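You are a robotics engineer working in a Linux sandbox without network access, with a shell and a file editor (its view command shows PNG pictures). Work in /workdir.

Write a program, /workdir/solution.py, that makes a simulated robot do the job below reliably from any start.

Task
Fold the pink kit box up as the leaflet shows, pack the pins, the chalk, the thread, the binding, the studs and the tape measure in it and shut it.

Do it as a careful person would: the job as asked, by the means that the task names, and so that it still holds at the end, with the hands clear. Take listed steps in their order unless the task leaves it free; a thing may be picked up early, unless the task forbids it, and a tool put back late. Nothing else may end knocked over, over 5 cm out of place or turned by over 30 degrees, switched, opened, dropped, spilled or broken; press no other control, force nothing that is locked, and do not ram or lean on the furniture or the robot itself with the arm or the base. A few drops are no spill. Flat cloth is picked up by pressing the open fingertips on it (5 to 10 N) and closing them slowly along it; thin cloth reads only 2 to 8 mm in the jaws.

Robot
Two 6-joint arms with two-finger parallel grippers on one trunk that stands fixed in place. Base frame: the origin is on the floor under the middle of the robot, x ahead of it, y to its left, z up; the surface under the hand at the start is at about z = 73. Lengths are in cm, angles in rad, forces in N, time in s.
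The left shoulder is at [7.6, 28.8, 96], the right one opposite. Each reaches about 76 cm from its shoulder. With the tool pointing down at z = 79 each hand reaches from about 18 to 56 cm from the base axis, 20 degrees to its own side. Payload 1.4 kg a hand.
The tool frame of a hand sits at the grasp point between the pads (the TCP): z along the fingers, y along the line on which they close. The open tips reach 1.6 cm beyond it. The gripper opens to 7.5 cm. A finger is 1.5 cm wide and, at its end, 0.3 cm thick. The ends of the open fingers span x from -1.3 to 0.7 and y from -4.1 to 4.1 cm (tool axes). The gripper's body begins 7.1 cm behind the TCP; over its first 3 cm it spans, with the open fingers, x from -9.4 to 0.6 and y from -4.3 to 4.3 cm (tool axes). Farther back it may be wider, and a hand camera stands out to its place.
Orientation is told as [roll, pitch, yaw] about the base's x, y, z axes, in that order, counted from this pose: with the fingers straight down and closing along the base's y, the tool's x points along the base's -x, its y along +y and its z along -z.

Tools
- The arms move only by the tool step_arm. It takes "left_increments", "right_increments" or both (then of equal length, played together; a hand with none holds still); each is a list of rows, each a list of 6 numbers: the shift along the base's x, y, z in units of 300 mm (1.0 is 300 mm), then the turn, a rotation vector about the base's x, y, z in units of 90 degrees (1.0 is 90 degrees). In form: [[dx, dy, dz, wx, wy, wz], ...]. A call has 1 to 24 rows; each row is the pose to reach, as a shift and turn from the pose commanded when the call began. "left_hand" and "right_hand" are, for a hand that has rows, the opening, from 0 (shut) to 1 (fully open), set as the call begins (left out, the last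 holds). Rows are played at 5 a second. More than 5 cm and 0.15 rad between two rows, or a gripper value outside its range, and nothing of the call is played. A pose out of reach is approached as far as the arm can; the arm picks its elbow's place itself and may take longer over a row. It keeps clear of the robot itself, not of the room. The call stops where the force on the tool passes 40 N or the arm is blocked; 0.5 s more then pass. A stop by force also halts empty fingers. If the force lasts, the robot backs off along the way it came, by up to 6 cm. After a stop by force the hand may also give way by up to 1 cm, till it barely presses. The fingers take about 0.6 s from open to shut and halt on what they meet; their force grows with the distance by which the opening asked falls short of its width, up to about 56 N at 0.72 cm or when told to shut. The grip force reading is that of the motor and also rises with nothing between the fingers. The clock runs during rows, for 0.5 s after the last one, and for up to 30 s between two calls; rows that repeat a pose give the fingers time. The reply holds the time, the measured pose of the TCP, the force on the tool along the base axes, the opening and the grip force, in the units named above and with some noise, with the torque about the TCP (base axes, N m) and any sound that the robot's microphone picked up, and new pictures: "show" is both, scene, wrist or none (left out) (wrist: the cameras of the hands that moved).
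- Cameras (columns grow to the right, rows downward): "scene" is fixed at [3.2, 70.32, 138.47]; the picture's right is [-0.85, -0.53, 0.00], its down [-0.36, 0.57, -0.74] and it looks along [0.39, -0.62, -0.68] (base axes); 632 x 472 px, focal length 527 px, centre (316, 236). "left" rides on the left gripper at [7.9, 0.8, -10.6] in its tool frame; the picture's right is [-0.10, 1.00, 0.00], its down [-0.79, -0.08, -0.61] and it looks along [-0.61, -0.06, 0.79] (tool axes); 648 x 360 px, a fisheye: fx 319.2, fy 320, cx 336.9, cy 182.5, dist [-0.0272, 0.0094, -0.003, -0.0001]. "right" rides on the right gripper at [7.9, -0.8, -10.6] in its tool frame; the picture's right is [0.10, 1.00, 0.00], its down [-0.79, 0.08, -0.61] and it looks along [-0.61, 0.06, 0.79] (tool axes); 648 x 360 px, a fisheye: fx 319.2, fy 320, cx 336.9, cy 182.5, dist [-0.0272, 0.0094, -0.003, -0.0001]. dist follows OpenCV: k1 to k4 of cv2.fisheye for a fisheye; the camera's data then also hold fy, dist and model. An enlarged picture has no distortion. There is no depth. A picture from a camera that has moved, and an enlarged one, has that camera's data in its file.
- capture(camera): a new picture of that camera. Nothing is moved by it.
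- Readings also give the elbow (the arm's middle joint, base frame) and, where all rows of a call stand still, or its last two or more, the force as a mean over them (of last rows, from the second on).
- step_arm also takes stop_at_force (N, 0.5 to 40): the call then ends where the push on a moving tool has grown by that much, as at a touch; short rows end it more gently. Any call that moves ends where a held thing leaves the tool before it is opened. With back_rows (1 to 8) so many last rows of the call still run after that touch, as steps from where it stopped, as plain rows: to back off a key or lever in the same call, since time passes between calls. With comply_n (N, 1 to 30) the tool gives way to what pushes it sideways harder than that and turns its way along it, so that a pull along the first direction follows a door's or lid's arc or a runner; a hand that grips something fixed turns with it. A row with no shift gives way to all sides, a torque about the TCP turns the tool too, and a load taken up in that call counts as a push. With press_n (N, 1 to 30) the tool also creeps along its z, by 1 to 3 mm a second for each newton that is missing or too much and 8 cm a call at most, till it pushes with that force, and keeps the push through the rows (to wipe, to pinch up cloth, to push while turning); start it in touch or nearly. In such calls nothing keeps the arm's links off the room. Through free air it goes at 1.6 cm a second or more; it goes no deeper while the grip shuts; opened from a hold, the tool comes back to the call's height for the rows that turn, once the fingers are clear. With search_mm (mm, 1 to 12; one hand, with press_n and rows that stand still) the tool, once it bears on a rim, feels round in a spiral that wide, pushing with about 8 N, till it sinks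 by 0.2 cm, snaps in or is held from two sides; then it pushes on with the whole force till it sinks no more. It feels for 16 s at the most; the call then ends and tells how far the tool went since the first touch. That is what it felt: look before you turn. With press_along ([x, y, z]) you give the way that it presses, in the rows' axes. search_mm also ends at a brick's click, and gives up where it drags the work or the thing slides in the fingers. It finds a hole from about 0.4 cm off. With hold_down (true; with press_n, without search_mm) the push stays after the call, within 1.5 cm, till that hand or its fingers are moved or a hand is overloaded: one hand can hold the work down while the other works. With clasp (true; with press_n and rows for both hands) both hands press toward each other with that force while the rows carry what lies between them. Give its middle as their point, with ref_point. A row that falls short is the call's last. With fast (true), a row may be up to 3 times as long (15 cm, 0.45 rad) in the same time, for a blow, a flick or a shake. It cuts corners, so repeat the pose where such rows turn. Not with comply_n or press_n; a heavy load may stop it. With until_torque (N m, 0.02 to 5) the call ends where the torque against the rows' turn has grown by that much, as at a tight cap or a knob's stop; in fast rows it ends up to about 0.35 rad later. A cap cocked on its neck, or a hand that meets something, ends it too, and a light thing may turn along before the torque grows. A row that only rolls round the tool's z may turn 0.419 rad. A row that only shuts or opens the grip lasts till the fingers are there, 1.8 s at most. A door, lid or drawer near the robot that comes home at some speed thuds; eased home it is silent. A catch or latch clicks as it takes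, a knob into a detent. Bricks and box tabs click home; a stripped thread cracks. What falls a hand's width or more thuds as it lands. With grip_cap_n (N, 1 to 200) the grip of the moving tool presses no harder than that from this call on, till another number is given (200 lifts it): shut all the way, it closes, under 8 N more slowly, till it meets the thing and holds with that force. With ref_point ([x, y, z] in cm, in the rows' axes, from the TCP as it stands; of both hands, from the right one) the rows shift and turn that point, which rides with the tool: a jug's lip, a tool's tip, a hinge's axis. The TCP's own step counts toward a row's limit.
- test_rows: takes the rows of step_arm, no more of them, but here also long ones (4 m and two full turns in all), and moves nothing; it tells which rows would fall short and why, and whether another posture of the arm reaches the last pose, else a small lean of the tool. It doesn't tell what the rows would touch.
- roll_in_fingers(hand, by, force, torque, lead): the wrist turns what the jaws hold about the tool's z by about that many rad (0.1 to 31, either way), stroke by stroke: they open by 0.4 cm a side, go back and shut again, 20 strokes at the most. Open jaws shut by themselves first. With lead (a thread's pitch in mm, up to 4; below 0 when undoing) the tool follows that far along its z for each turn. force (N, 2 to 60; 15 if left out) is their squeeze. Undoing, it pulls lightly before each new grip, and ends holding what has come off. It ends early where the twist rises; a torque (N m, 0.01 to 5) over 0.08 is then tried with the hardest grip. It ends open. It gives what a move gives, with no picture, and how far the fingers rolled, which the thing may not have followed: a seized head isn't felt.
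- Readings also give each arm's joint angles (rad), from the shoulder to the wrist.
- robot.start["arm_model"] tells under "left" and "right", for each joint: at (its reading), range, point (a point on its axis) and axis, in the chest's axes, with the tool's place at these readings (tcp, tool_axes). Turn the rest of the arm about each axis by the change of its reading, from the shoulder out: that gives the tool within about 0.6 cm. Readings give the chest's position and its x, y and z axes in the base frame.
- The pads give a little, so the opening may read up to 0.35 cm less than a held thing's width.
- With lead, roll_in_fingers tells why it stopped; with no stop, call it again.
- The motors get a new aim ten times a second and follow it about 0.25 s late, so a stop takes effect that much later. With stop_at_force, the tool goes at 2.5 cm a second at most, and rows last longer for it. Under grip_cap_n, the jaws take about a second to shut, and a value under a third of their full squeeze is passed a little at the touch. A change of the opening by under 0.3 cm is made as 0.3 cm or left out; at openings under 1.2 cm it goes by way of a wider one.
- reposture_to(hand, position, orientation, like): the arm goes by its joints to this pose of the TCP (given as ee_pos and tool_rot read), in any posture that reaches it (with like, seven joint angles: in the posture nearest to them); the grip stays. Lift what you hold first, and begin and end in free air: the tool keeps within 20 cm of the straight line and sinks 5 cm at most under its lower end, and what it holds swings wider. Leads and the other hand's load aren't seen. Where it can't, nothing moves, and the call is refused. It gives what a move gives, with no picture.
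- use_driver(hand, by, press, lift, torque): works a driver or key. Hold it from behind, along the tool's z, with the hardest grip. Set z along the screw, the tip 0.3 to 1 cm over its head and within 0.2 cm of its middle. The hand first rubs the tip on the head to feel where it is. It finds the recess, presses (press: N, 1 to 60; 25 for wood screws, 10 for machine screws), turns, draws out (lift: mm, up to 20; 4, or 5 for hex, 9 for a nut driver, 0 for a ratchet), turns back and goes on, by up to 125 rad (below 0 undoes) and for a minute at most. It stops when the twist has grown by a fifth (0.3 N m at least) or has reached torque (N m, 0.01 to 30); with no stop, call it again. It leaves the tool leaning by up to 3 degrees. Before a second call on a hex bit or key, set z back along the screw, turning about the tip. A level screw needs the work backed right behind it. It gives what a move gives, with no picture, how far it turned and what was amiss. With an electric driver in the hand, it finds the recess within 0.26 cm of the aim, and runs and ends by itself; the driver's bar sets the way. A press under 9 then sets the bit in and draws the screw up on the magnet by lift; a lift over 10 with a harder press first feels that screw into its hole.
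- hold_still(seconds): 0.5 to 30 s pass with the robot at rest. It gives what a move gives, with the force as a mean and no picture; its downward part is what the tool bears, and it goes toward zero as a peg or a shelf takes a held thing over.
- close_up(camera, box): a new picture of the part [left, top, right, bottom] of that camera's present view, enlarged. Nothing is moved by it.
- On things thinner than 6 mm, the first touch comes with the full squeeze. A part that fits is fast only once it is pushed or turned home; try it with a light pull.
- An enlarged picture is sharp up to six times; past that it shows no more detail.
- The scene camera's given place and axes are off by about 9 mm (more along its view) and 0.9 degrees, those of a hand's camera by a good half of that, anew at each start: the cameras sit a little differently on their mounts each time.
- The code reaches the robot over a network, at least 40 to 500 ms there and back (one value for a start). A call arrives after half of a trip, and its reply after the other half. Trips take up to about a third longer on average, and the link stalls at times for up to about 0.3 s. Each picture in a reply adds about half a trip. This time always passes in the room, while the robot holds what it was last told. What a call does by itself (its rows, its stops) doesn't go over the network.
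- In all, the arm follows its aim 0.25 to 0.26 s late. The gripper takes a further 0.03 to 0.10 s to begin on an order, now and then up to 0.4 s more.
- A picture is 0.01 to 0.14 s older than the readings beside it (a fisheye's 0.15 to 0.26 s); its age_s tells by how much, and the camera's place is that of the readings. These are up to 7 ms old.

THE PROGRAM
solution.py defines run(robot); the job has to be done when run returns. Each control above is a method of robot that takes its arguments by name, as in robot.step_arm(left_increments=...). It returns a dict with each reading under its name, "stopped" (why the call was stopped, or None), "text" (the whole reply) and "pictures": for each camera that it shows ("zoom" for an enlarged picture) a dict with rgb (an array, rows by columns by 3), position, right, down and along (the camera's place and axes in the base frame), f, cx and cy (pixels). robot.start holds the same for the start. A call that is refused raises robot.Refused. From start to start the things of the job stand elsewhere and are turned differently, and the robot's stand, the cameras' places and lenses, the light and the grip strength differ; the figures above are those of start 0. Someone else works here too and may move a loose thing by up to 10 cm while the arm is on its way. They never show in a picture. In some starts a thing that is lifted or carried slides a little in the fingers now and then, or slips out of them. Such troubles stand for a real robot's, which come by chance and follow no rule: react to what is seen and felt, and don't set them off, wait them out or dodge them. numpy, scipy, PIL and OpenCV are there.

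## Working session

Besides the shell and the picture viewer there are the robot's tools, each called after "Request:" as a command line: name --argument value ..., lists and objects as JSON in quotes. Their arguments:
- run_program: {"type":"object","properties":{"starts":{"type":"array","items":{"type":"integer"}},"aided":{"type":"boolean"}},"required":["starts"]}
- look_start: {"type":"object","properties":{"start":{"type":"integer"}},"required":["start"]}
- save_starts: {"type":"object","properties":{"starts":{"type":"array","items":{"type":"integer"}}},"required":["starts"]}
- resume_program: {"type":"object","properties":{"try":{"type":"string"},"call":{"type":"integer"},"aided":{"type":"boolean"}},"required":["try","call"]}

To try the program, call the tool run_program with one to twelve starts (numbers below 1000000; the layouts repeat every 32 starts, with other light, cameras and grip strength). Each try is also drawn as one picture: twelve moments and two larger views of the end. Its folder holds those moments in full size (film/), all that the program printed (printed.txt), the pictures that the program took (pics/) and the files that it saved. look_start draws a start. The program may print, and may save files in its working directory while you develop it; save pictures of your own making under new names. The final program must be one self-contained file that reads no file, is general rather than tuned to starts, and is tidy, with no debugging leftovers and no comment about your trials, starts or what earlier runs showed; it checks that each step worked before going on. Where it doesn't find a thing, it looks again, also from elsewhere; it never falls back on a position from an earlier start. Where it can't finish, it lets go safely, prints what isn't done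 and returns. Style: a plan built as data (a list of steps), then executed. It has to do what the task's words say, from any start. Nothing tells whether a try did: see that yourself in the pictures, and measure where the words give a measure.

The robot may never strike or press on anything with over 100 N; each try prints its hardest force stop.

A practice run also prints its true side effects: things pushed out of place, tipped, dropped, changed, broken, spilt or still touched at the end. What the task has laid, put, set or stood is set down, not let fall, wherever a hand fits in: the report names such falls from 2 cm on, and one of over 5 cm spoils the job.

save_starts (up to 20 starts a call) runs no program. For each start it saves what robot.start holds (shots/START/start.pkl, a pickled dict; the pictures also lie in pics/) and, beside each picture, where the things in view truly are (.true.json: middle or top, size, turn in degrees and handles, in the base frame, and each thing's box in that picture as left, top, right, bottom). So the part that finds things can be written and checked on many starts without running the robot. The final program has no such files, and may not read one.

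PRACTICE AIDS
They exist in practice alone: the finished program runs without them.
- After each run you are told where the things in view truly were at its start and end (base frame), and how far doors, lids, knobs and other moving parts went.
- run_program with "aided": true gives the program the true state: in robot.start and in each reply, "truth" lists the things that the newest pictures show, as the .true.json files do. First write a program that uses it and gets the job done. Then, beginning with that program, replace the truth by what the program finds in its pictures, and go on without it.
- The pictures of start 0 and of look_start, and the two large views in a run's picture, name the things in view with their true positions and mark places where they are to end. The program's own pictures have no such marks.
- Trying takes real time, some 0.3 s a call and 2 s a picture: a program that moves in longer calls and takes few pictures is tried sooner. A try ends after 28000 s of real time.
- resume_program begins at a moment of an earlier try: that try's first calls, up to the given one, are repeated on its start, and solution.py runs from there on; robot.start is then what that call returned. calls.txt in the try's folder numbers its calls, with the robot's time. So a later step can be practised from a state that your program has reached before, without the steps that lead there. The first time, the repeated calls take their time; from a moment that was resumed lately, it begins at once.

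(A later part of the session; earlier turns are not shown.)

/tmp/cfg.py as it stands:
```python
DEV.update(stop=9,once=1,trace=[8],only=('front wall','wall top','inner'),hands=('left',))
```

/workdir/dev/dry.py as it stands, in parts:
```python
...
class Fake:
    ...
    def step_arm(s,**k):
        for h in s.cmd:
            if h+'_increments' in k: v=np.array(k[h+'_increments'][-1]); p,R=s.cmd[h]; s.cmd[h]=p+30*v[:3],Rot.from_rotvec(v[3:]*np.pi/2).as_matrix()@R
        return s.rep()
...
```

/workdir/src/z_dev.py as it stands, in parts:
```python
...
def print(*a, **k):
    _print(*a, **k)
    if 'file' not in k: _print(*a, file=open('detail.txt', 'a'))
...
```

```bash
cd /workdir; awk '$2>686 && $2<770' runs/079_start35/calls.txt | tr '\n' ';'; cat > solution.py <<'EOF'
import cv2, numpy as np
def run(robot):
    for c in ('scene','left','right'):
        r=robot.capture(camera=c)
        print(c,[(t['name'][13:],t['now']) for t in r['truth'] if 'now' in t and ('wall' in t['name'] or 'front' in t['name'] or 'side' in t['name'])],[ (t['centre'],t['yaw'],t['tilt']) for t in r['truth'] if t['name']=='pink kit box'])
    r=robot.hold_still(seconds=1); print(r['text'])
    robot.close_up(camera='left',box=[200,150,470,360]); robot.close_up(camera='right',box=[100,0,550,300])
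EOF
```

```text
258 686.6 s step_arm;259 690.4 s step_arm;260 690.7 s capture;261 691.3 s test_rows;262 692.9 s step_arm;263 697.5 s step_arm;264 699.5 s step_arm;265 701.3 s step_arm;266 703.0 s step_arm;267 704.9 s step_arm;268 706.9 s step_arm;269 708.5 s step_arm;270 710.5 s step_arm;271 712.9 s step_arm;272 719.1 s step_arm;273 720.5 s step_arm;274 725.5 s step_arm;275 730.2 s step_arm;276 734.9 s step_arm;277 739.5 s step_arm;278 744.0 s step_arm;279 745.1 s step_arm;280 747.5 s step_arm;281 750.9 s step_arm;282 753.5 s step_arm;283 756.9 s step_arm;284 759.3 s step_arm;285 760.5 s step_arm;286 762.3 s step_arm;287 765.1 s step_arm;288 768.1 s step_arm;289 768.4 s capture;290 768.8 s capture;291 769.2 s capture;
```

Request:
resume_program --try "079_start35" --call 276 --aided true

```text
start 35: the program ran to its end; ended at 739 s after 6 calls; force stops 0; side effects: kit box is still touched; kit box front is still touched; kit box inner is still touched; kit box roll is still touched; picture: runs/082_start35/film.png
truly, at the start (base frame, cm): pink kit box middle [35.7, 22.5, 73.1], turned -50.0 degrees; pins middle [30.2, -7.4, 74.8], turned 30.0 degrees; pink kit box inside top [35.9, 22.6, 73.3], turned -50.0 degrees; chalk middle [42.8, -11.2, 74.7], turned 20.0 degrees; thread middle [38.2, -23.5, 74.8], turned 34.0 degrees; binding middle [46.8, -19.2, 74.8], turned 23.0 degrees; studs middle [38.8, -3.1, 74.8], turned 26.0 degrees; tape measure middle [34.4, -15.3, 74.8], turned 26.0 degrees; pink kit box right front ear middle [35.8, 5.6, 73.1], turned to -0.0 degrees (shut 90.0, open 0.0); pink kit box front wall middle [27.6, 15.7, 73.1], turned to -0.0 degrees (shut 90.0, open 0.0); pink kit box wall top middle [25.5,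 14.0, 73.1], turned to -0.0 degrees (shut 90.0, open 0.0); pink kit box inner wall middle [23.4, 12.3, 73.1], turned to -0.0 degrees (shut 90.0, open 0.0); pink kit box right side middle [44.1, 12.5, 73.1], turned to 0.0 degrees (shut 90.0, open 0.0); small work board middle [38.5, -13.3, 73.4], turned 26.0 degrees; pink kit box left front ear middle [19.1, 25.7, 73.1], turned to -0.0 degrees (shut 90.0, open 0.0); pink kit box right back ear middle [52.2, 19.2, 73.1], turned to 0.0 degrees (shut 90.0, open 0.0)
truly, at the end (base frame, cm): pink kit box middle [31.5, 36.8, 73.1], turned -157.0 degrees; pins middle [30.2, -7.4, 74.8], turned 30.0 degrees; pink kit box inside top [31.5, 36.6, 73.3], turned -157.0 degrees; chalk middle [42.8, -11.2, 74.7], turned 20.0 degrees; thread middle [38.2, -23.5, 74.8], turned 34.0 degrees; binding middle [46.8, -19.2, 74.8], turned 23.0 degrees; pink kit box right front ear middle [21.2, 40.9, 75.6], turned to 89.6 degrees (shut 90.0, open 0.0); pink kit box inner wall middle [28.5, 43.6, 75.8], turned to 108.1 degrees (shut 90.0, open 0.0); pink kit box front wall middle [28.2, 44.3, 75.6], turned to 89.8 degrees (shut 90.0, open 0.0); pink kit box wall top middle [28.3, 44.0, 78.1], turned to 69.9 degrees (shut 90.0, open 0.0); pink kit box back wall middle [35.7, 27.1, 73.1], turned to 0.0 degrees (shut 90.0, open 0.0); pink kit box right side middle [21.6, 32.5, 75.6], turned to 88.3 degrees (shut 90.0, open 0.0); pink kit box right back ear middle [25.5, 22.8, 75.5], turned to -7.5 degrees (shut 90.0, open 0.0); pink kit box left side middle [41.3, 41.1, 75.6], turned to 88.3 degrees (shut 90.0, open 0.0); pink kit box lid middle [39.6, 17.9, 73.2], turned to -0.0 degrees (shut 90.0, open 0.0); pink kit box left back ear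 middle [45.7, 31.5, 75.5], turned to -5.2 degrees (shut 90.0, open 0.0)
truly, parts that move: pink kit box right front ear turns from 90 (shut) to 0 (open) degrees: -0 at the start, -0 to 91.3 on the way, 89.6 at the end; pink kit box front wall turns from 90 (shut) to 0 (open) degrees: -0 at the start, -0 to 90.6 on the way, 89.8 at the end; pink kit box wall top turns from 90 (shut) to 0 (open) degrees: -0 at the start, -0 to 69.9 on the way, 69.9 at the end; pink kit box inner wall turns from 90 (shut) to 0 (open) degrees: -0 at the start, -0 to 125.7 on the way, 108.1 at the end; pink kit box right side turns from 90 (shut) to 0 (open) degrees: 0 at the start, 0 to 88.3 on the way, 88.3 at the end; pink kit box left front ear turns from 90 (shut) to 0 (open) degrees: -0 at the start, -0 to 91 on the way, 89.6 at the end; pink kit box right back ear turns from 90 (shut) to 0 (open) degrees: 0 at the start, -7.5 to 0 on the way, -7.5 at the end; pink kit box back wall turns from 90 (shut) to 0 (open) degrees: 0 at the start, 0 to 0 on the way, 0 at the end
scene [('right front ear', 89.6), ('inner wall', 108.1), ('front wall', 89.8), ('wall top', 69.9), ('back wall', 0.0), ('right side', 88.3), ('left front ear', 89.6)] [([31.5, 36.8, 73.1], -157.0, 0)]
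left [('right front ear', 89.6), ('inner wall', 108.1), ('front wall', 89.8), ('wall top', 69.9), ('back wall', 0.0), ('right side', 88.3), ('left front ear', 89.6), ('left side', 88.3)] [([31.5, 36.8, 73.1], -157.0, 0)]
right [('right front ear', 89.6), ('inner wall', 108.1), ('front wall', 89.8), ('wall top', 69.9), ('back wall', 0.0), ('right side', 88.3), ('left side', 88.3)] [([31.5, 36.8, 73.1], -157.0, 0)]
time: 737.9
left_ee_pos: [24.05, 41.55, 76.86]
left_tool_rot: [-0.005, 0.517, 0.356]
left_wrist_force: [-2.7, -1.0, 36.2]
left_mean force: [-2.64, -0.83, 36.87]
left_moment: [1.59, -4.25, -0.07]
left_grip_width: 1.04
left_grasp_force: 4.1
left_joint angles: [-0.496, 0.78, 0.0, 1.895, 0.979, 1.635, -0.12]
left_elbow: [24.1, 39.79, 114.79]
right_ee_pos: [28.88, 31.45, 75.44]
right_tool_rot: [0.682, -0.068, 0.028]
right_wrist_force: [-0.7, -0.9, 8.0]
right_mean force: [-0.49, -0.8, 8.23]
right_moment: [0.07, 0.07, 0.0]
right_grip_width: 0.0
right_grasp_force: 45.2
right_joint angles: [1.089, 1.478, 0.0, 0.487, 0.538, 1.307, 1.126]
right_elbow: [19.11, -4.88, 98.41]
chest position: [-0.06, -0.06, 96.01]
chest axes: [[1.0, 0.0, 0.0006], [0.0, 1.0, 0.0007], [-0.0006, -0.0007, 1.0]]
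```

```bash
cd /workdir; ./pz $(ls runs/082_start35/pics/*.png | tail -4)
```

```text
(no output)
```

View /tmp/a.png

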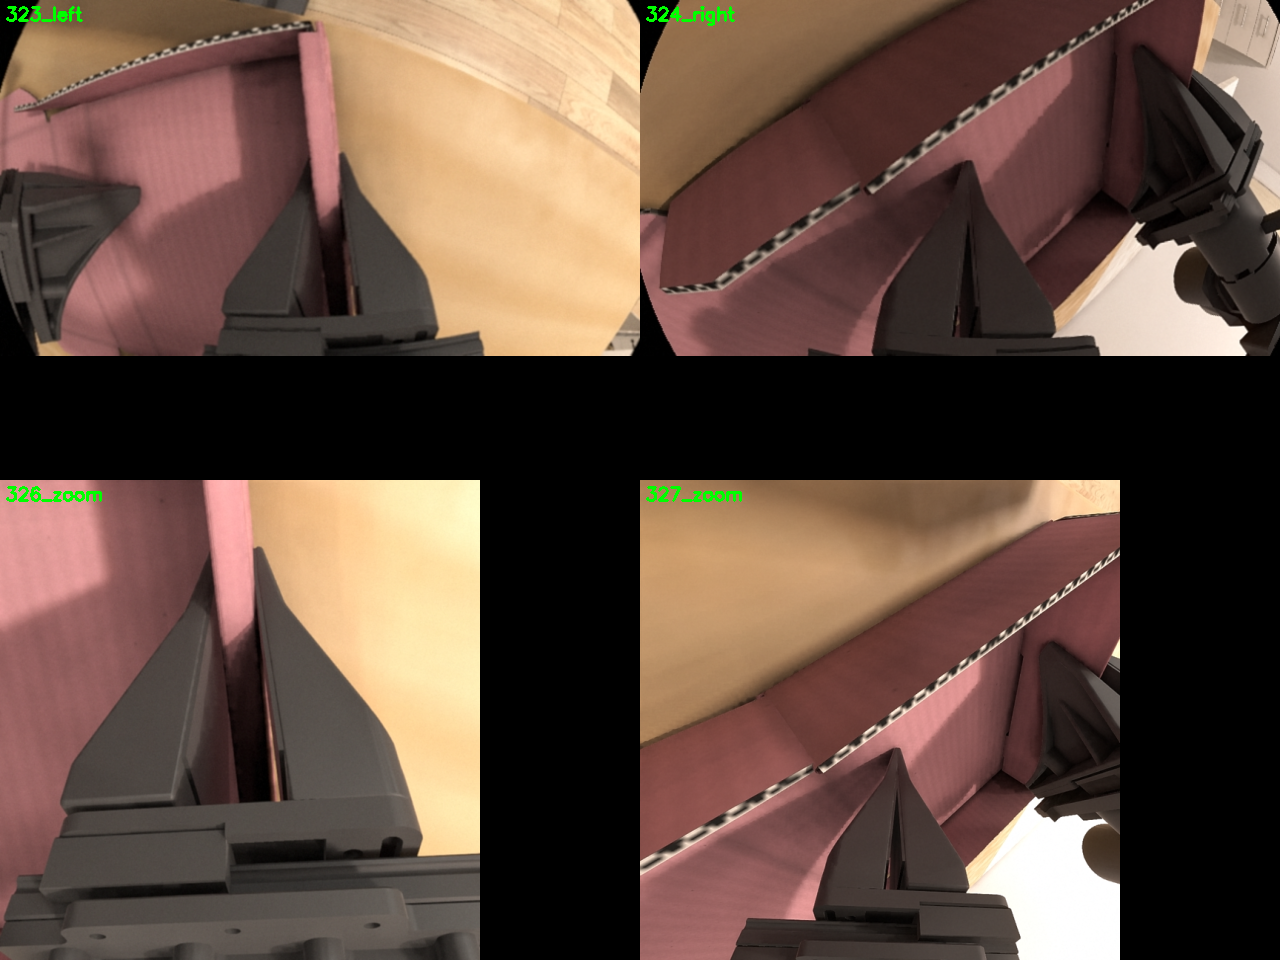

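```bash
cd /workdir; cat > solution.py <<'EOF'
import cv2, numpy as np
def run(robot):
    for cap in (15,4,30,4,56,3):
        r=robot.step_arm(left_increments=[[0]*6]*8,left_hand=0,grip_cap_n=cap,show='wrist')
        print(cap,r['left_grip_width'],r['left_grasp_force'],r['left_wrist_force'],r['stopped'],'click' in r['text'],[(t['name'][13:],t['now']) for t in r['truth'] if 'now' in t and ('top' in t['name'] or 'inner' in t['name'])])
EOF
```

```text
(no output)
```

Request:
resume_program --try "079_start35" --call 276 --aided true

```text
start 35: the program ran to its end; ended at 750 s after 6 calls; force stops 0; side effects: kit box is still touched; kit box front is still touched; kit box inner is still touched; kit box roll is still touched; picture: runs/083_start35/film.png
truly, at the start (base frame, cm): pink kit box middle [35.7, 22.5, 73.1], turned -50.0 degrees; pins middle [30.2, -7.4, 74.8], turned 30.0 degrees; pink kit box inside top [35.9, 22.6, 73.3], turned -50.0 degrees; chalk middle [42.8, -11.2, 74.7], turned 20.0 degrees; thread middle [38.2, -23.5, 74.8], turned 34.0 degrees; binding middle [46.8, -19.2, 74.8], turned 23.0 degrees; studs middle [38.8, -3.1, 74.8], turned 26.0 degrees; tape measure middle [34.4, -15.3, 74.8], turned 26.0 degrees; pink kit box right front ear middle [35.8, 5.6, 73.1], turned to -0.0 degrees (shut 90.0, open 0.0); pink kit box front wall middle [27.6, 15.7, 73.1], turned to -0.0 degrees (shut 90.0, open 0.0); pink kit box wall top middle [25.5, 14.0, 73.1], turned to -0.0 degrees (shut 90.0, open 0.0); pink kit box inner wall middle [23.4, 12.3, 73.1], turned to -0.0 degrees (shut 90.0, open 0.0); pink kit box right side middle [44.1, 12.5, 73.1], turned to 0.0 degrees (shut 90.0, open 0.0); small work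 board middle [38.5, -13.3, 73.4], turned 26.0 degrees; pink kit box left front ear middle [19.1, 25.7, 73.1], turned to -0.0 degrees (shut 90.0, open 0.0); pink kit box right back ear middle [52.2, 19.2, 73.1], turned to 0.0 degrees (shut 90.0, open 0.0)
truly, at the end (base frame, cm): pink kit box middle [31.5, 36.8, 73.1], turned -157.0 degrees; pins middle [30.2, -7.4, 74.8], turned 30.0 degrees; pink kit box inside top [31.5, 36.7, 73.3], turned -157.0 degrees; chalk middle [42.8, -11.2, 74.7], turned 20.0 degrees; thread middle [38.2, -23.5, 74.8], turned 34.0 degrees; binding middle [46.8, -19.2, 74.8], turned 23.0 degrees; pink kit box inner wall middle [28.5, 43.7, 75.6], turned to 94.3 degrees (shut 90.0, open 0.0); pink kit box front wall middle [28.2, 44.3, 75.6], turned to 89.6 degrees (shut 90.0, open 0.0); pink kit box wall top middle [28.4, 44.0, 78.0], turned to 86.2 degrees (shut 90.0, open 0.0); pink kit box back wall middle [35.7, 27.1, 73.1], turned to 0.0 degrees (shut 90.0, open 0.0); pink kit box right side middle [21.7, 32.6, 75.6], turned to 89.0 degrees (shut 90.0, open 0.0); pink kit box right back ear middle [25.5, 22.8, 75.5], turned to -7.5 degrees (shut 90.0, open 0.0); pink kit box left side middle [41.3, 41.1, 75.6], turned to 89.0 degrees (shut 90.0, open 0.0); pink kit box lid middle [39.7, 17.9, 73.2], turned to -0.0 degrees (shut 90.0, open 0.0); pink kit box left back ear middle [45.7, 31.5, 75.5], turned to -5.2 degrees (shut 90.0, open 0.0); pink kit box right lid wing middle [28.7, 12.8, 73.2], turned to 0.2 degrees (shut 90.0, open 0.0)
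truly, parts that move: pink kit box right front ear turns from 90 (shut) to 0 (open) degrees: -0 at the start, -0 to 89.6 on the way, 89.6 at the end; pink kit box front wall turns from 90 (shut) to 0 (open) degrees: -0 at the start, -0 to 89.9 on the way, 89.6 at the end; pink kit box wall top turns from 90 (shut) to 0 (open) degrees: -0 at the start, -0 to 86.2 on the way, 86.2 at the end; pink kit box inner wall turns from 90 (shut) to 0 (open) degrees: -0 at the start, -0 to 109.6 on the way, 94.3 at the end; pink kit box right side turns from 90 (shut) to 0 (open) degrees: 0 at the start, 0 to 89 on the way, 89 at the end; pink kit box left front ear turns from 90 (shut) to 0 (open) degrees: -0 at the start, -0 to -0 on the way, -0 at the end; pink kit box right back ear turns from 90 (shut) to 0 (open) degrees: 0 at the start, -7.5 to 0 on the way, -7.5 at the end; pink kit box back wall turns from 90 (shut) to 0 (open) degrees: 0 at the start, 0 to 0 on the way, 0 at the end
15 1.0 15.2 [-2.7, -0.9, 37.8] None False [('inner wall', 108.2), ('wall top', 69.9)]
4 1.02 6.9 [-4.0, -2.1, 37.0] None False [('inner wall', 108.2), ('wall top', 69.8)]
30 0.96 26.8 [-4.4, -1.0, 37.3] None False [('inner wall', 108.6), ('wall top', 69.7)]
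4 1.0 7.8 [-3.9, -1.5, 36.6] None False [('inner wall', 108.7), ('wall top', 69.7)]
56 0.84 59.3 [-4.3, -2.0, 36.8] None False [('inner wall', 109.6), ('wall top', 70.6)]
3 0.96 5.9 [-1.0, -1.1, 34.5] None True [('inner wall', 94.8), ('wall top', 85.7)]
```

```bash
cd /workdir; ls; ls src bak; wc -l src/[a-k]_*.py; cat src/dev.sh; cat src/build.sh
```

```text
bak
det
dev
geo.py
ortho.py
pics
pv
pz
runs
shots
solution.py
src
start0
bak:
076

src:
a_base.py
b_box.py
build.sh
c_eye.py
d_belief.py
dev.sh
e_room.py
f_rig.py
g_site.py
h_steps.py
i_pack.py
j_lid.py
k_plan.py
sub.py
t_cal.py
t_cal2.py
t_col.py
t_fing.py
t_itc.py
t_kin.py
t_look.py
t_plan.py
t_room.py
t_state.py
z_dev.py
   241 src/a_base.py
   135 src/b_box.py
   124 src/c_eye.py
   256 src/d_belief.py
   150 src/e_room.py
   275 src/f_rig.py
   373 src/g_site.py
   297 src/h_steps.py
    78 src/i_pack.py
   187 src/j_lid.py
   209 src/k_plan.py
  2325 total
#!/bin/bash
# dev.sh "python lines" [RUN STATEPREFIX] : build with the overlay; with RUN, resume from a saved state (prints the call number)
cd /workdir/src; echo "$1" > /tmp/cfg.py
if [ -n "$2" ]; then python3 - "$2" "$3" >> /tmp/cfg.py <<'PY'
import sys,glob,pickle,base64,zlib,re,numpy as np
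d=glob.glob('/workdir/runs/'+sys.argv[1].replace('_','_start')+('' if '_' in sys.argv[1] else '*'))[0]; f=sorted(glob.glob(d+'/state_'+sys.argv[2]+'*'))[0]; s=pickle.load(open(f,'rb'))
s['room']={k:v.astype('f4') for k,v in s['room'].items()}
L=[l.split() for l in open(d+'/calls.txt') if 'hold_still' in l]; l=min(L,key=lambda l:abs(float(l[1])-s['time']))
print(d.split('/')[-1],f.split('/')[-1],'call',l,file=sys.stderr)
print("DEV['resume']=pickle.loads(zlib.decompress(base64.b64decode(%r)))"%base64.b64encode(zlib.compress(pickle.dumps(s))))
PY
fi
./build.sh z_dev.py /tmp/cfg.py
#!/bin/bash
# build.sh [overlay.py ...] : concatenate the sources (and development overlays) into solution.py
cd /workdir/src; cat [a-k]_*.py "$@" > ../solution.py; python3 -m py_compile ../solution.py && wc -l ../solution.py; rm -rf ../__pycache__
```

```bash
cd /workdir; cat src/h_steps.py
```

```text
# ---------------------------------------------------------------- folding the tray

def sections(crease, pitches):
    """The sections at which a flap may be worked, each with its drawback."""
    for pitch, share, facing in product(pitches, (0, 0.34, -0.34), (1, -1)):
        if share >= 0 or not pitch:
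            yield Section.across(crease, facing, pitch, share * BLANK[crease].breadth), abs(pitch) / 100 + abs(share) / 6


def flat_points(*places):
    return [(x, y, CARD) for x, y in places]


@dataclass(frozen=True)
class Prise:
    """Lift a flap off the table: one fingertip presses inside its crease, the other pushes its edge, and the hand rolls."""
    crease: str
    inside: float
    roll: float = 42
    tries = 5
    PRESS = 20

    def __str__(self):
        return f'lifting the {self.crease}'

    @property
    def outcome(self):
        return {self.crease: 22}

    def done(self, rig):
        return rise(rig.belief.angles, self.crease) >= LIFTED

    def span(self, angle, roll=0):
        """The opening that reaches from the inner fingertip to the edge of the flap."""
        return self.inside * polar(roll)[0] + polar(angle - roll) @ (BLANK[self.crease].length, CARD / 2)

    def rolled(self, section, rest, roll, press):
        angle = roll + np.degrees(np.arcsin(polar(rest)[1] + self.inside * polar(roll)[1] / BLANK[self.crease].length))
        return section.tip((-self.inside, CARD), -roll, -self.span(angle, roll) / 2, (-0.15 * press, -press))

    def leaving(self, section):
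        return section.tip((-self.inside - 1, 2), -self.roll, -3.4)

    @staticmethod
    def viewing(section):
        return section.tip((0, 6), -25)

    def ways(self, rig, angles):
        ways = []
        for section, drawback in sections(self.crease, (0,)):
            aims = [self.rolled(section, 0, roll, self.PRESS) for roll in (0, self.roll)]
            if body_gap(stacked(aims), angles, 6.4).min() > 0.3:
                aims = [aims[0].backed(7), *aims, self.leaving(section), self.viewing(section)]
                ways.append(Way(section, aims, drawback=drawback, card=fold(angles)))
        return ways

    def perform(self, rig, way):
        section, rest = way.choice, max(0, rise(rig.belief.angles, self.crease))
        span = self.span(rest)
        width = min(JAWS, span + 1.3)
        landing = span - self.inside + 0.8 - width

        def level(u, v, width, press=0, pull=0):
            return section.tip((u, v), 2.5, -width / 2, (-pull, -press), -0.1 * width * (pull > 0))

        rig.approach('left', level(landing, 7, width), width, way)
        rig.follow('left', [level(landing, 1.4, width)], pace=2, free=True)
        rig.follow('left', [level(landing, CARD, width), level(landing, CARD, width, 8)], pace=0.5)
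        rig.follow('left', [level(-self.inside, CARD, span, 8)], width=span - 0.05, cap=20, rest=2)
        rig.follow('left', [level(-self.inside, CARD, span, self.PRESS, 3)], pace=0.8, rest=0)
        rig.grip('left', span - 2.5, cap=8)
        rig.follow('left', [self.rolled(section, rest, roll, self.PRESS) for roll in np.linspace(0, self.roll, 8)])
        rig.follow('left', [section.tip((-self.inside, CARD), -self.roll, -3.4, (0, -12))], width=6.8)
        rig.follow('left', [section.tip((-self.inside, CARD), -self.roll, -3.4), self.leaving(section), self.viewing(section)], pace=2, rest=2)
        own = rig.belief.angles[self.crease]
        rig.belief.expect({self.crease: own + 12}, 8)
        rig.look('left', doubts=[{self.crease: own}, {self.crease: own + 26}])


@dataclass(frozen=True)
class Fold:
    """Take a lifted flap by its faces, and hold it overbent so that it springs back to the wanted angle."""
    crease: str
    to: float
    enough: float
    tries = 3
    KEPT = 0.58

    def __str__(self):
        return f'folding the {self.crease}'

    @property
    def outcome(self):
        return {self.crease: self.KEPT * self.to}

    def done(self, rig):
        return rig.belief.angles[self.crease] >= self.enough - rig.lenience(self)

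    def ways(self, rig, angles):
        ways = []
        for section, drawback in sections(self.crease, PITCHES):
            grasp = Grasp(section, BLANK[self.crease].length, angles[self.crease])
            turning = [grasp.at(angle, 5) for angle in (90, (90 + self.to) / 2, self.to)]
            low = body_gap(stacked(turning), angles, CARD, BLANK).min()
            skip = [name for name in PANELS if rides_on(name, self.crease)] + [BLANK[self.crease].parent]
            if low > -0.1 and body_gap(stacked(grasp.aims() + turning), angles, CARD, skip).min() > 0.1:
                ways.append(Way(grasp, grasp.aims() + turning, drawback=drawback, card=fold(angles)))
        return ways

    def perform(self, rig, way):
        rig.approach('left', way.choice.above(), 3.3, way)
        grasp = replace(way.choice, rest=rig.belief.angles[self.crease])
        rest = self.outcome[self.crease]
        grasp.take(rig)
        grasp.swing(rig, 90 - grasp.tilt, self.to)
        rig.wait(22)
        grasp.swing(rig, self.to, rest + 3)
        grasp.let_go(rig, rest + 3, rest)
        rig.belief.expect(self.outcome)
        rig.belief.expect({name: -7 for name in CREASES if BLANK[name].parent == self.crease}, 3)
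        rig.belief.loosen(0.4, 1.5, 0)
        rig.look('left', 'scene', doubts=[{self.crease: grasp.rest}])


@dataclass(frozen=True)
class Ear:
    """Take an ear from above and swing it in about its upright crease, while the other hand holds the box down."""
    crease: str
    hold: tuple
    press: float
    tries = 6
    ENOUGH = 78

    def __str__(self):
        return f'turning in the {self.crease}'

    @property
    def outcome(self):
        return {self.crease: 88}

    def done(self, rig):
        return rig.belief.angles[self.crease] >= self.ENOUGH - rig.lenience(self)

    def at(self, angles, angle, facing):
        """With the camera toward the ear's free end (facing 1), the fingers' slope needs more room from the crease."""
        panel = BLANK[self.crease]
        up, out = X * np.sign(panel.hinge[0]), np.array((*panel.outward, 0))
        radius = panel.length - (1.3 if facing > 0 else 1.6)
        place = up * (HALF_LENGTH + 2.44 + TIP) + out * (abs(panel.hinge[1]) + radius)
        return Aim(pose(place, axes_of(-up, facing * out))).within(fold({**angles, self.crease: angle})[PANELS.index(self.crease)])

    def ways(self, rig, angles):
        ways = []
        for facing, to, drawback in ((-1, 155, 0), (1, 148, 0.3)):
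            aims = [self.at(angles, angle, facing) for angle in np.linspace(angles[self.crease], to, 4)]
            ways.append(Way((facing, to), [aims[0].backed(5), *aims, aims[2].backed(6)], drawback=drawback, hold=flat_points(*self.hold)))
        return ways

    def perform(self, rig, way):
        facing, to = way.choice
        rig.hold_down(way, self.press)
        rig.approach('left', way.left[0], 3, way)
        rig.rehearse(way)
        angles, rest = rig.belief.angles, 0.58 * to

        def swing(start, end):
            rig.follow('left', [self.at(angles, angle, facing) for angle in np.linspace(start, end, int(abs(end - start) / 6) + 2)])

        start = self.at(angles, angles[self.crease], facing)
        rig.follow('left', [start.backed(3)], pace=1.5, free=True)
        rig.follow('left', [start], pace=1)
        rig.grip('left', 0, cap=25, rest=5)
        if not 0.05 < rig.width('left') < 0.7:
            raise Trouble('the ear is not between the jaws')
        swing(angles[self.crease], to)
        rig.wait(15)
        swing(to, rest)
        rig.grip('left', 2.3)
        rig.follow('left', [self.at(angles, rest, facing).backed(6)], pace=2, rest=2)
        rig.lift_holder(way)
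        rig.belief.expect({self.crease: rest}, 8)
        rig.look('left', 'right', doubts=[{self.crease: angles[self.crease]}, {self.crease: rest - 25}])


FLOOR_POINTS = flat_points((0, 2), (4, 2), (-4, 2), (0, 4.5), (4, 4.5), (-4, 4.5))


def rolled_in(angles):
    return angles['wall top'] + angles['inner wall'] > 88


@dataclass(frozen=True)
class RaiseFront:
    """Take the lifted inner wall and draw the front wall upright by it."""
    tries = 3
    outcome = {'front wall': 49, 'inner wall': 23}

    def __str__(self):
        return 'raising the front wall'

    def done(self, rig):
        return rig.belief.angles['front wall'] >= 42 or rolled_in(rig.belief.angles)

    @staticmethod
    def at(grasp, wall, end, force):
        """The front wall and the gripped inner wall at these angles to the table."""
        tip = (-WALL - TOP, CARD / 2) + WALL * polar(wall) + TOP * polar((wall + end) / 2) + grasp.radius * polar(end)
        return grasp.section.tip(tip, 90 - end, force=force * polar(wall + 90))

    def ways(self, rig, angles):
        ways = []
        for section, drawback in sections('inner wall', PITCHES[:5]):
            grasp = Grasp(section, INNER, rise(angles, 'inner wall'))
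            aims = grasp.aims() + [self.at(grasp, 45, 75, 5), self.at(grasp, 90, 100, 5)]
            if body_gap(stacked(aims), angles, CARD, ['inner wall']).min() > 0.4:
                ways.append(Way(grasp, aims, drawback=drawback, hold=FLOOR_POINTS))
        return ways

    def perform(self, rig, way):
        rig.hold_down(way, 18)
        rig.approach('left', way.choice.above(), 3.3, way)
        rig.rehearse(way)
        grasp = replace(way.choice, rest=rise(rig.belief.angles, 'inner wall'))
        grasp.take(rig)
        rising = zip(np.linspace(0, 90, 12), np.linspace(90 - grasp.tilt, 100, 12), [0, 3] + [5] * 10)
        rig.follow('left', [self.at(grasp, *stage) for stage in rising])
        rig.wait(10)
        rig.follow('left', [self.at(grasp, *stage) for stage in np.linspace((90, 100, 5), (52, 72, 0), 6)])
        rig.grip('left', 3)
        rig.follow('left', [self.at(grasp, 52, 72, 0).backed(6)], pace=2, rest=2)
        rig.lift_holder(way)
        before = {crease: rig.belief.angles[crease] for crease in self.outcome}
        rig.belief.expect(self.outcome, 8)
        rig.look('left', 'right', doubts=[before])


@dataclass(frozen=True)
class RollOver:
    """Push the front wall up, roll the inner wall over it between the jaws, and press with the palm till its tabs click."""
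    tries = 4
    outcome = {'front wall': 90, 'wall top': 80, 'inner wall': 100, 'left side': 89, 'right side': 89}
    # The inner fingertip's u and v, the opening, the tilt, and the force along u and v.
    STROKE = ((7.5, 13, 3.9, 0, 0, 0), (7.5, 7.2, 3.9, 0, 0, 0), (4.5, 7.4, 3.9, 0, 0, 0), (2, 8, 3.9, 0, -2, 0), (0, 8, 3.9, 0, -3, 0),
              (-1.2, 7.6, 3.9, 0, -4, -2), (-2.1, 6.5, 3.9, 0, -2, -5), (-2.3, 5, 3.9, 0, 0, -6), (-2.3, 3.8, 3.4, 0, 0, -6))
    # The same for an inner wall that has been rolled in before: the outer finger brings the front wall up.
    GATHER = ((-2.7, 12, 7.2, 0, 0, 0), (-2.7, 6.5, 7.2, 0, 0, 0), (-2.7, 3.1, 7.2, 0, 0, 0), (-4.5, 3.8, 7.2, 5, 0, 0),
              (-4.6, 4.9, 6, 11, -2, 0), (-5.7, 5.5, 6, 15, -3, 0), (-3.8, 5, 4, 15, 0, 0), (-2.6, 3.9, 2.8, 0, 0, -4))
    SQUEEZE = (-1.9, 3, 2.7, 0, 0, -6), (-1.3, 2.2, 1.9, 0, 0, -6), (-0.8, 2, 1, 0, 0, -3)
    # The palm's force, and the cap on the jaws'.
    PRESSES = (22, 8), (31, 5), (35, 5), (35, 2), (37, 9), (37, 4), (40, 5), (37, 2), (44, 5)

    def __str__(self):
        return 'locking the inner wall'

    def done(self, rig):
        angles = rig.belief.angles
        return angles['front wall'] > 80 and rise(angles, 'inner wall') > 255

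    @staticmethod
    def stroke(section, u, v, width, tilt, *force):
        return section.tip((u, v), tilt, -width / 2, force)

    @staticmethod
    def palm(section, v, pitch, press=0):
        aim = replace(section, pitch=pitch).tip((-TOP / 2, v), 0, force=(0, -press))
        return replace(aim, point=np.array([-9.4, 0, -6.6]))

    def ways(self, rig, angles):
        stages = (self.GATHER if rolled_in(angles) else self.STROKE) + self.SQUEEZE
        return [Way((section, stages), [self.stroke(section, *stages[k]) for k in (0, 1, 5, -1)] + [self.palm(section, 1.5, 24, 35)],
                    hold=FLOOR_POINTS) for section in (Section.across('front wall', facing, 0, 5) for facing in (1, -1))]

    def perform(self, rig, way):
        (section, stages), clicks = way.choice, rig.clicks
        rig.hold_down(way, 18)
        rig.approach('left', way.left[0], stages[0][2], way)
        rig.rehearse(way)
        rig.follow('left', [way.left[1]], pace=2, free=True)
        for width, run in groupby(stages[2:], lambda stage: stage[2]):
            rig.follow('left', [self.stroke(section, *stage) for stage in run], pace=0.9 if width > 3.5 else 0.4, width=width, cap=200, rest=2)
        rig.grip('left', 0, rest=5)
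        rig.grip('left', 1.3)
        rig.follow('left', [self.palm(section, 2.6, 0), self.palm(section, 2.6, 24)])
        rig.grip('left', 0, cap=12, rest=5)
        for press, cap in self.PRESSES:
            if rig.clicks < clicks + 2:
                with suppress(Halted):
                    rig.follow('left', [self.palm(section, 1.5, 24, press)], pace=0.5, width=0, cap=cap, rest=18)
        rig.follow('left', [self.palm(section, 2.5, 24)], pace=2)
        rig.grip('left', 3 if rig.clicks > clicks else JAWS)
        rig.follow('left', [self.palm(section, 9, 24), self.palm(section, 10, 0)], pace=2, rest=2)
        rig.lift_holder(way)
        sprung = [{'front wall': wall, 'wall top': 39, 'inner wall': 73} for wall in (53, 35, 70)]
        rig.belief.expect(self.outcome, 4)
        rig.look('left', 'right', 'scene', doubts=[] if rig.clicks >= clicks + 2 else sprung)
```

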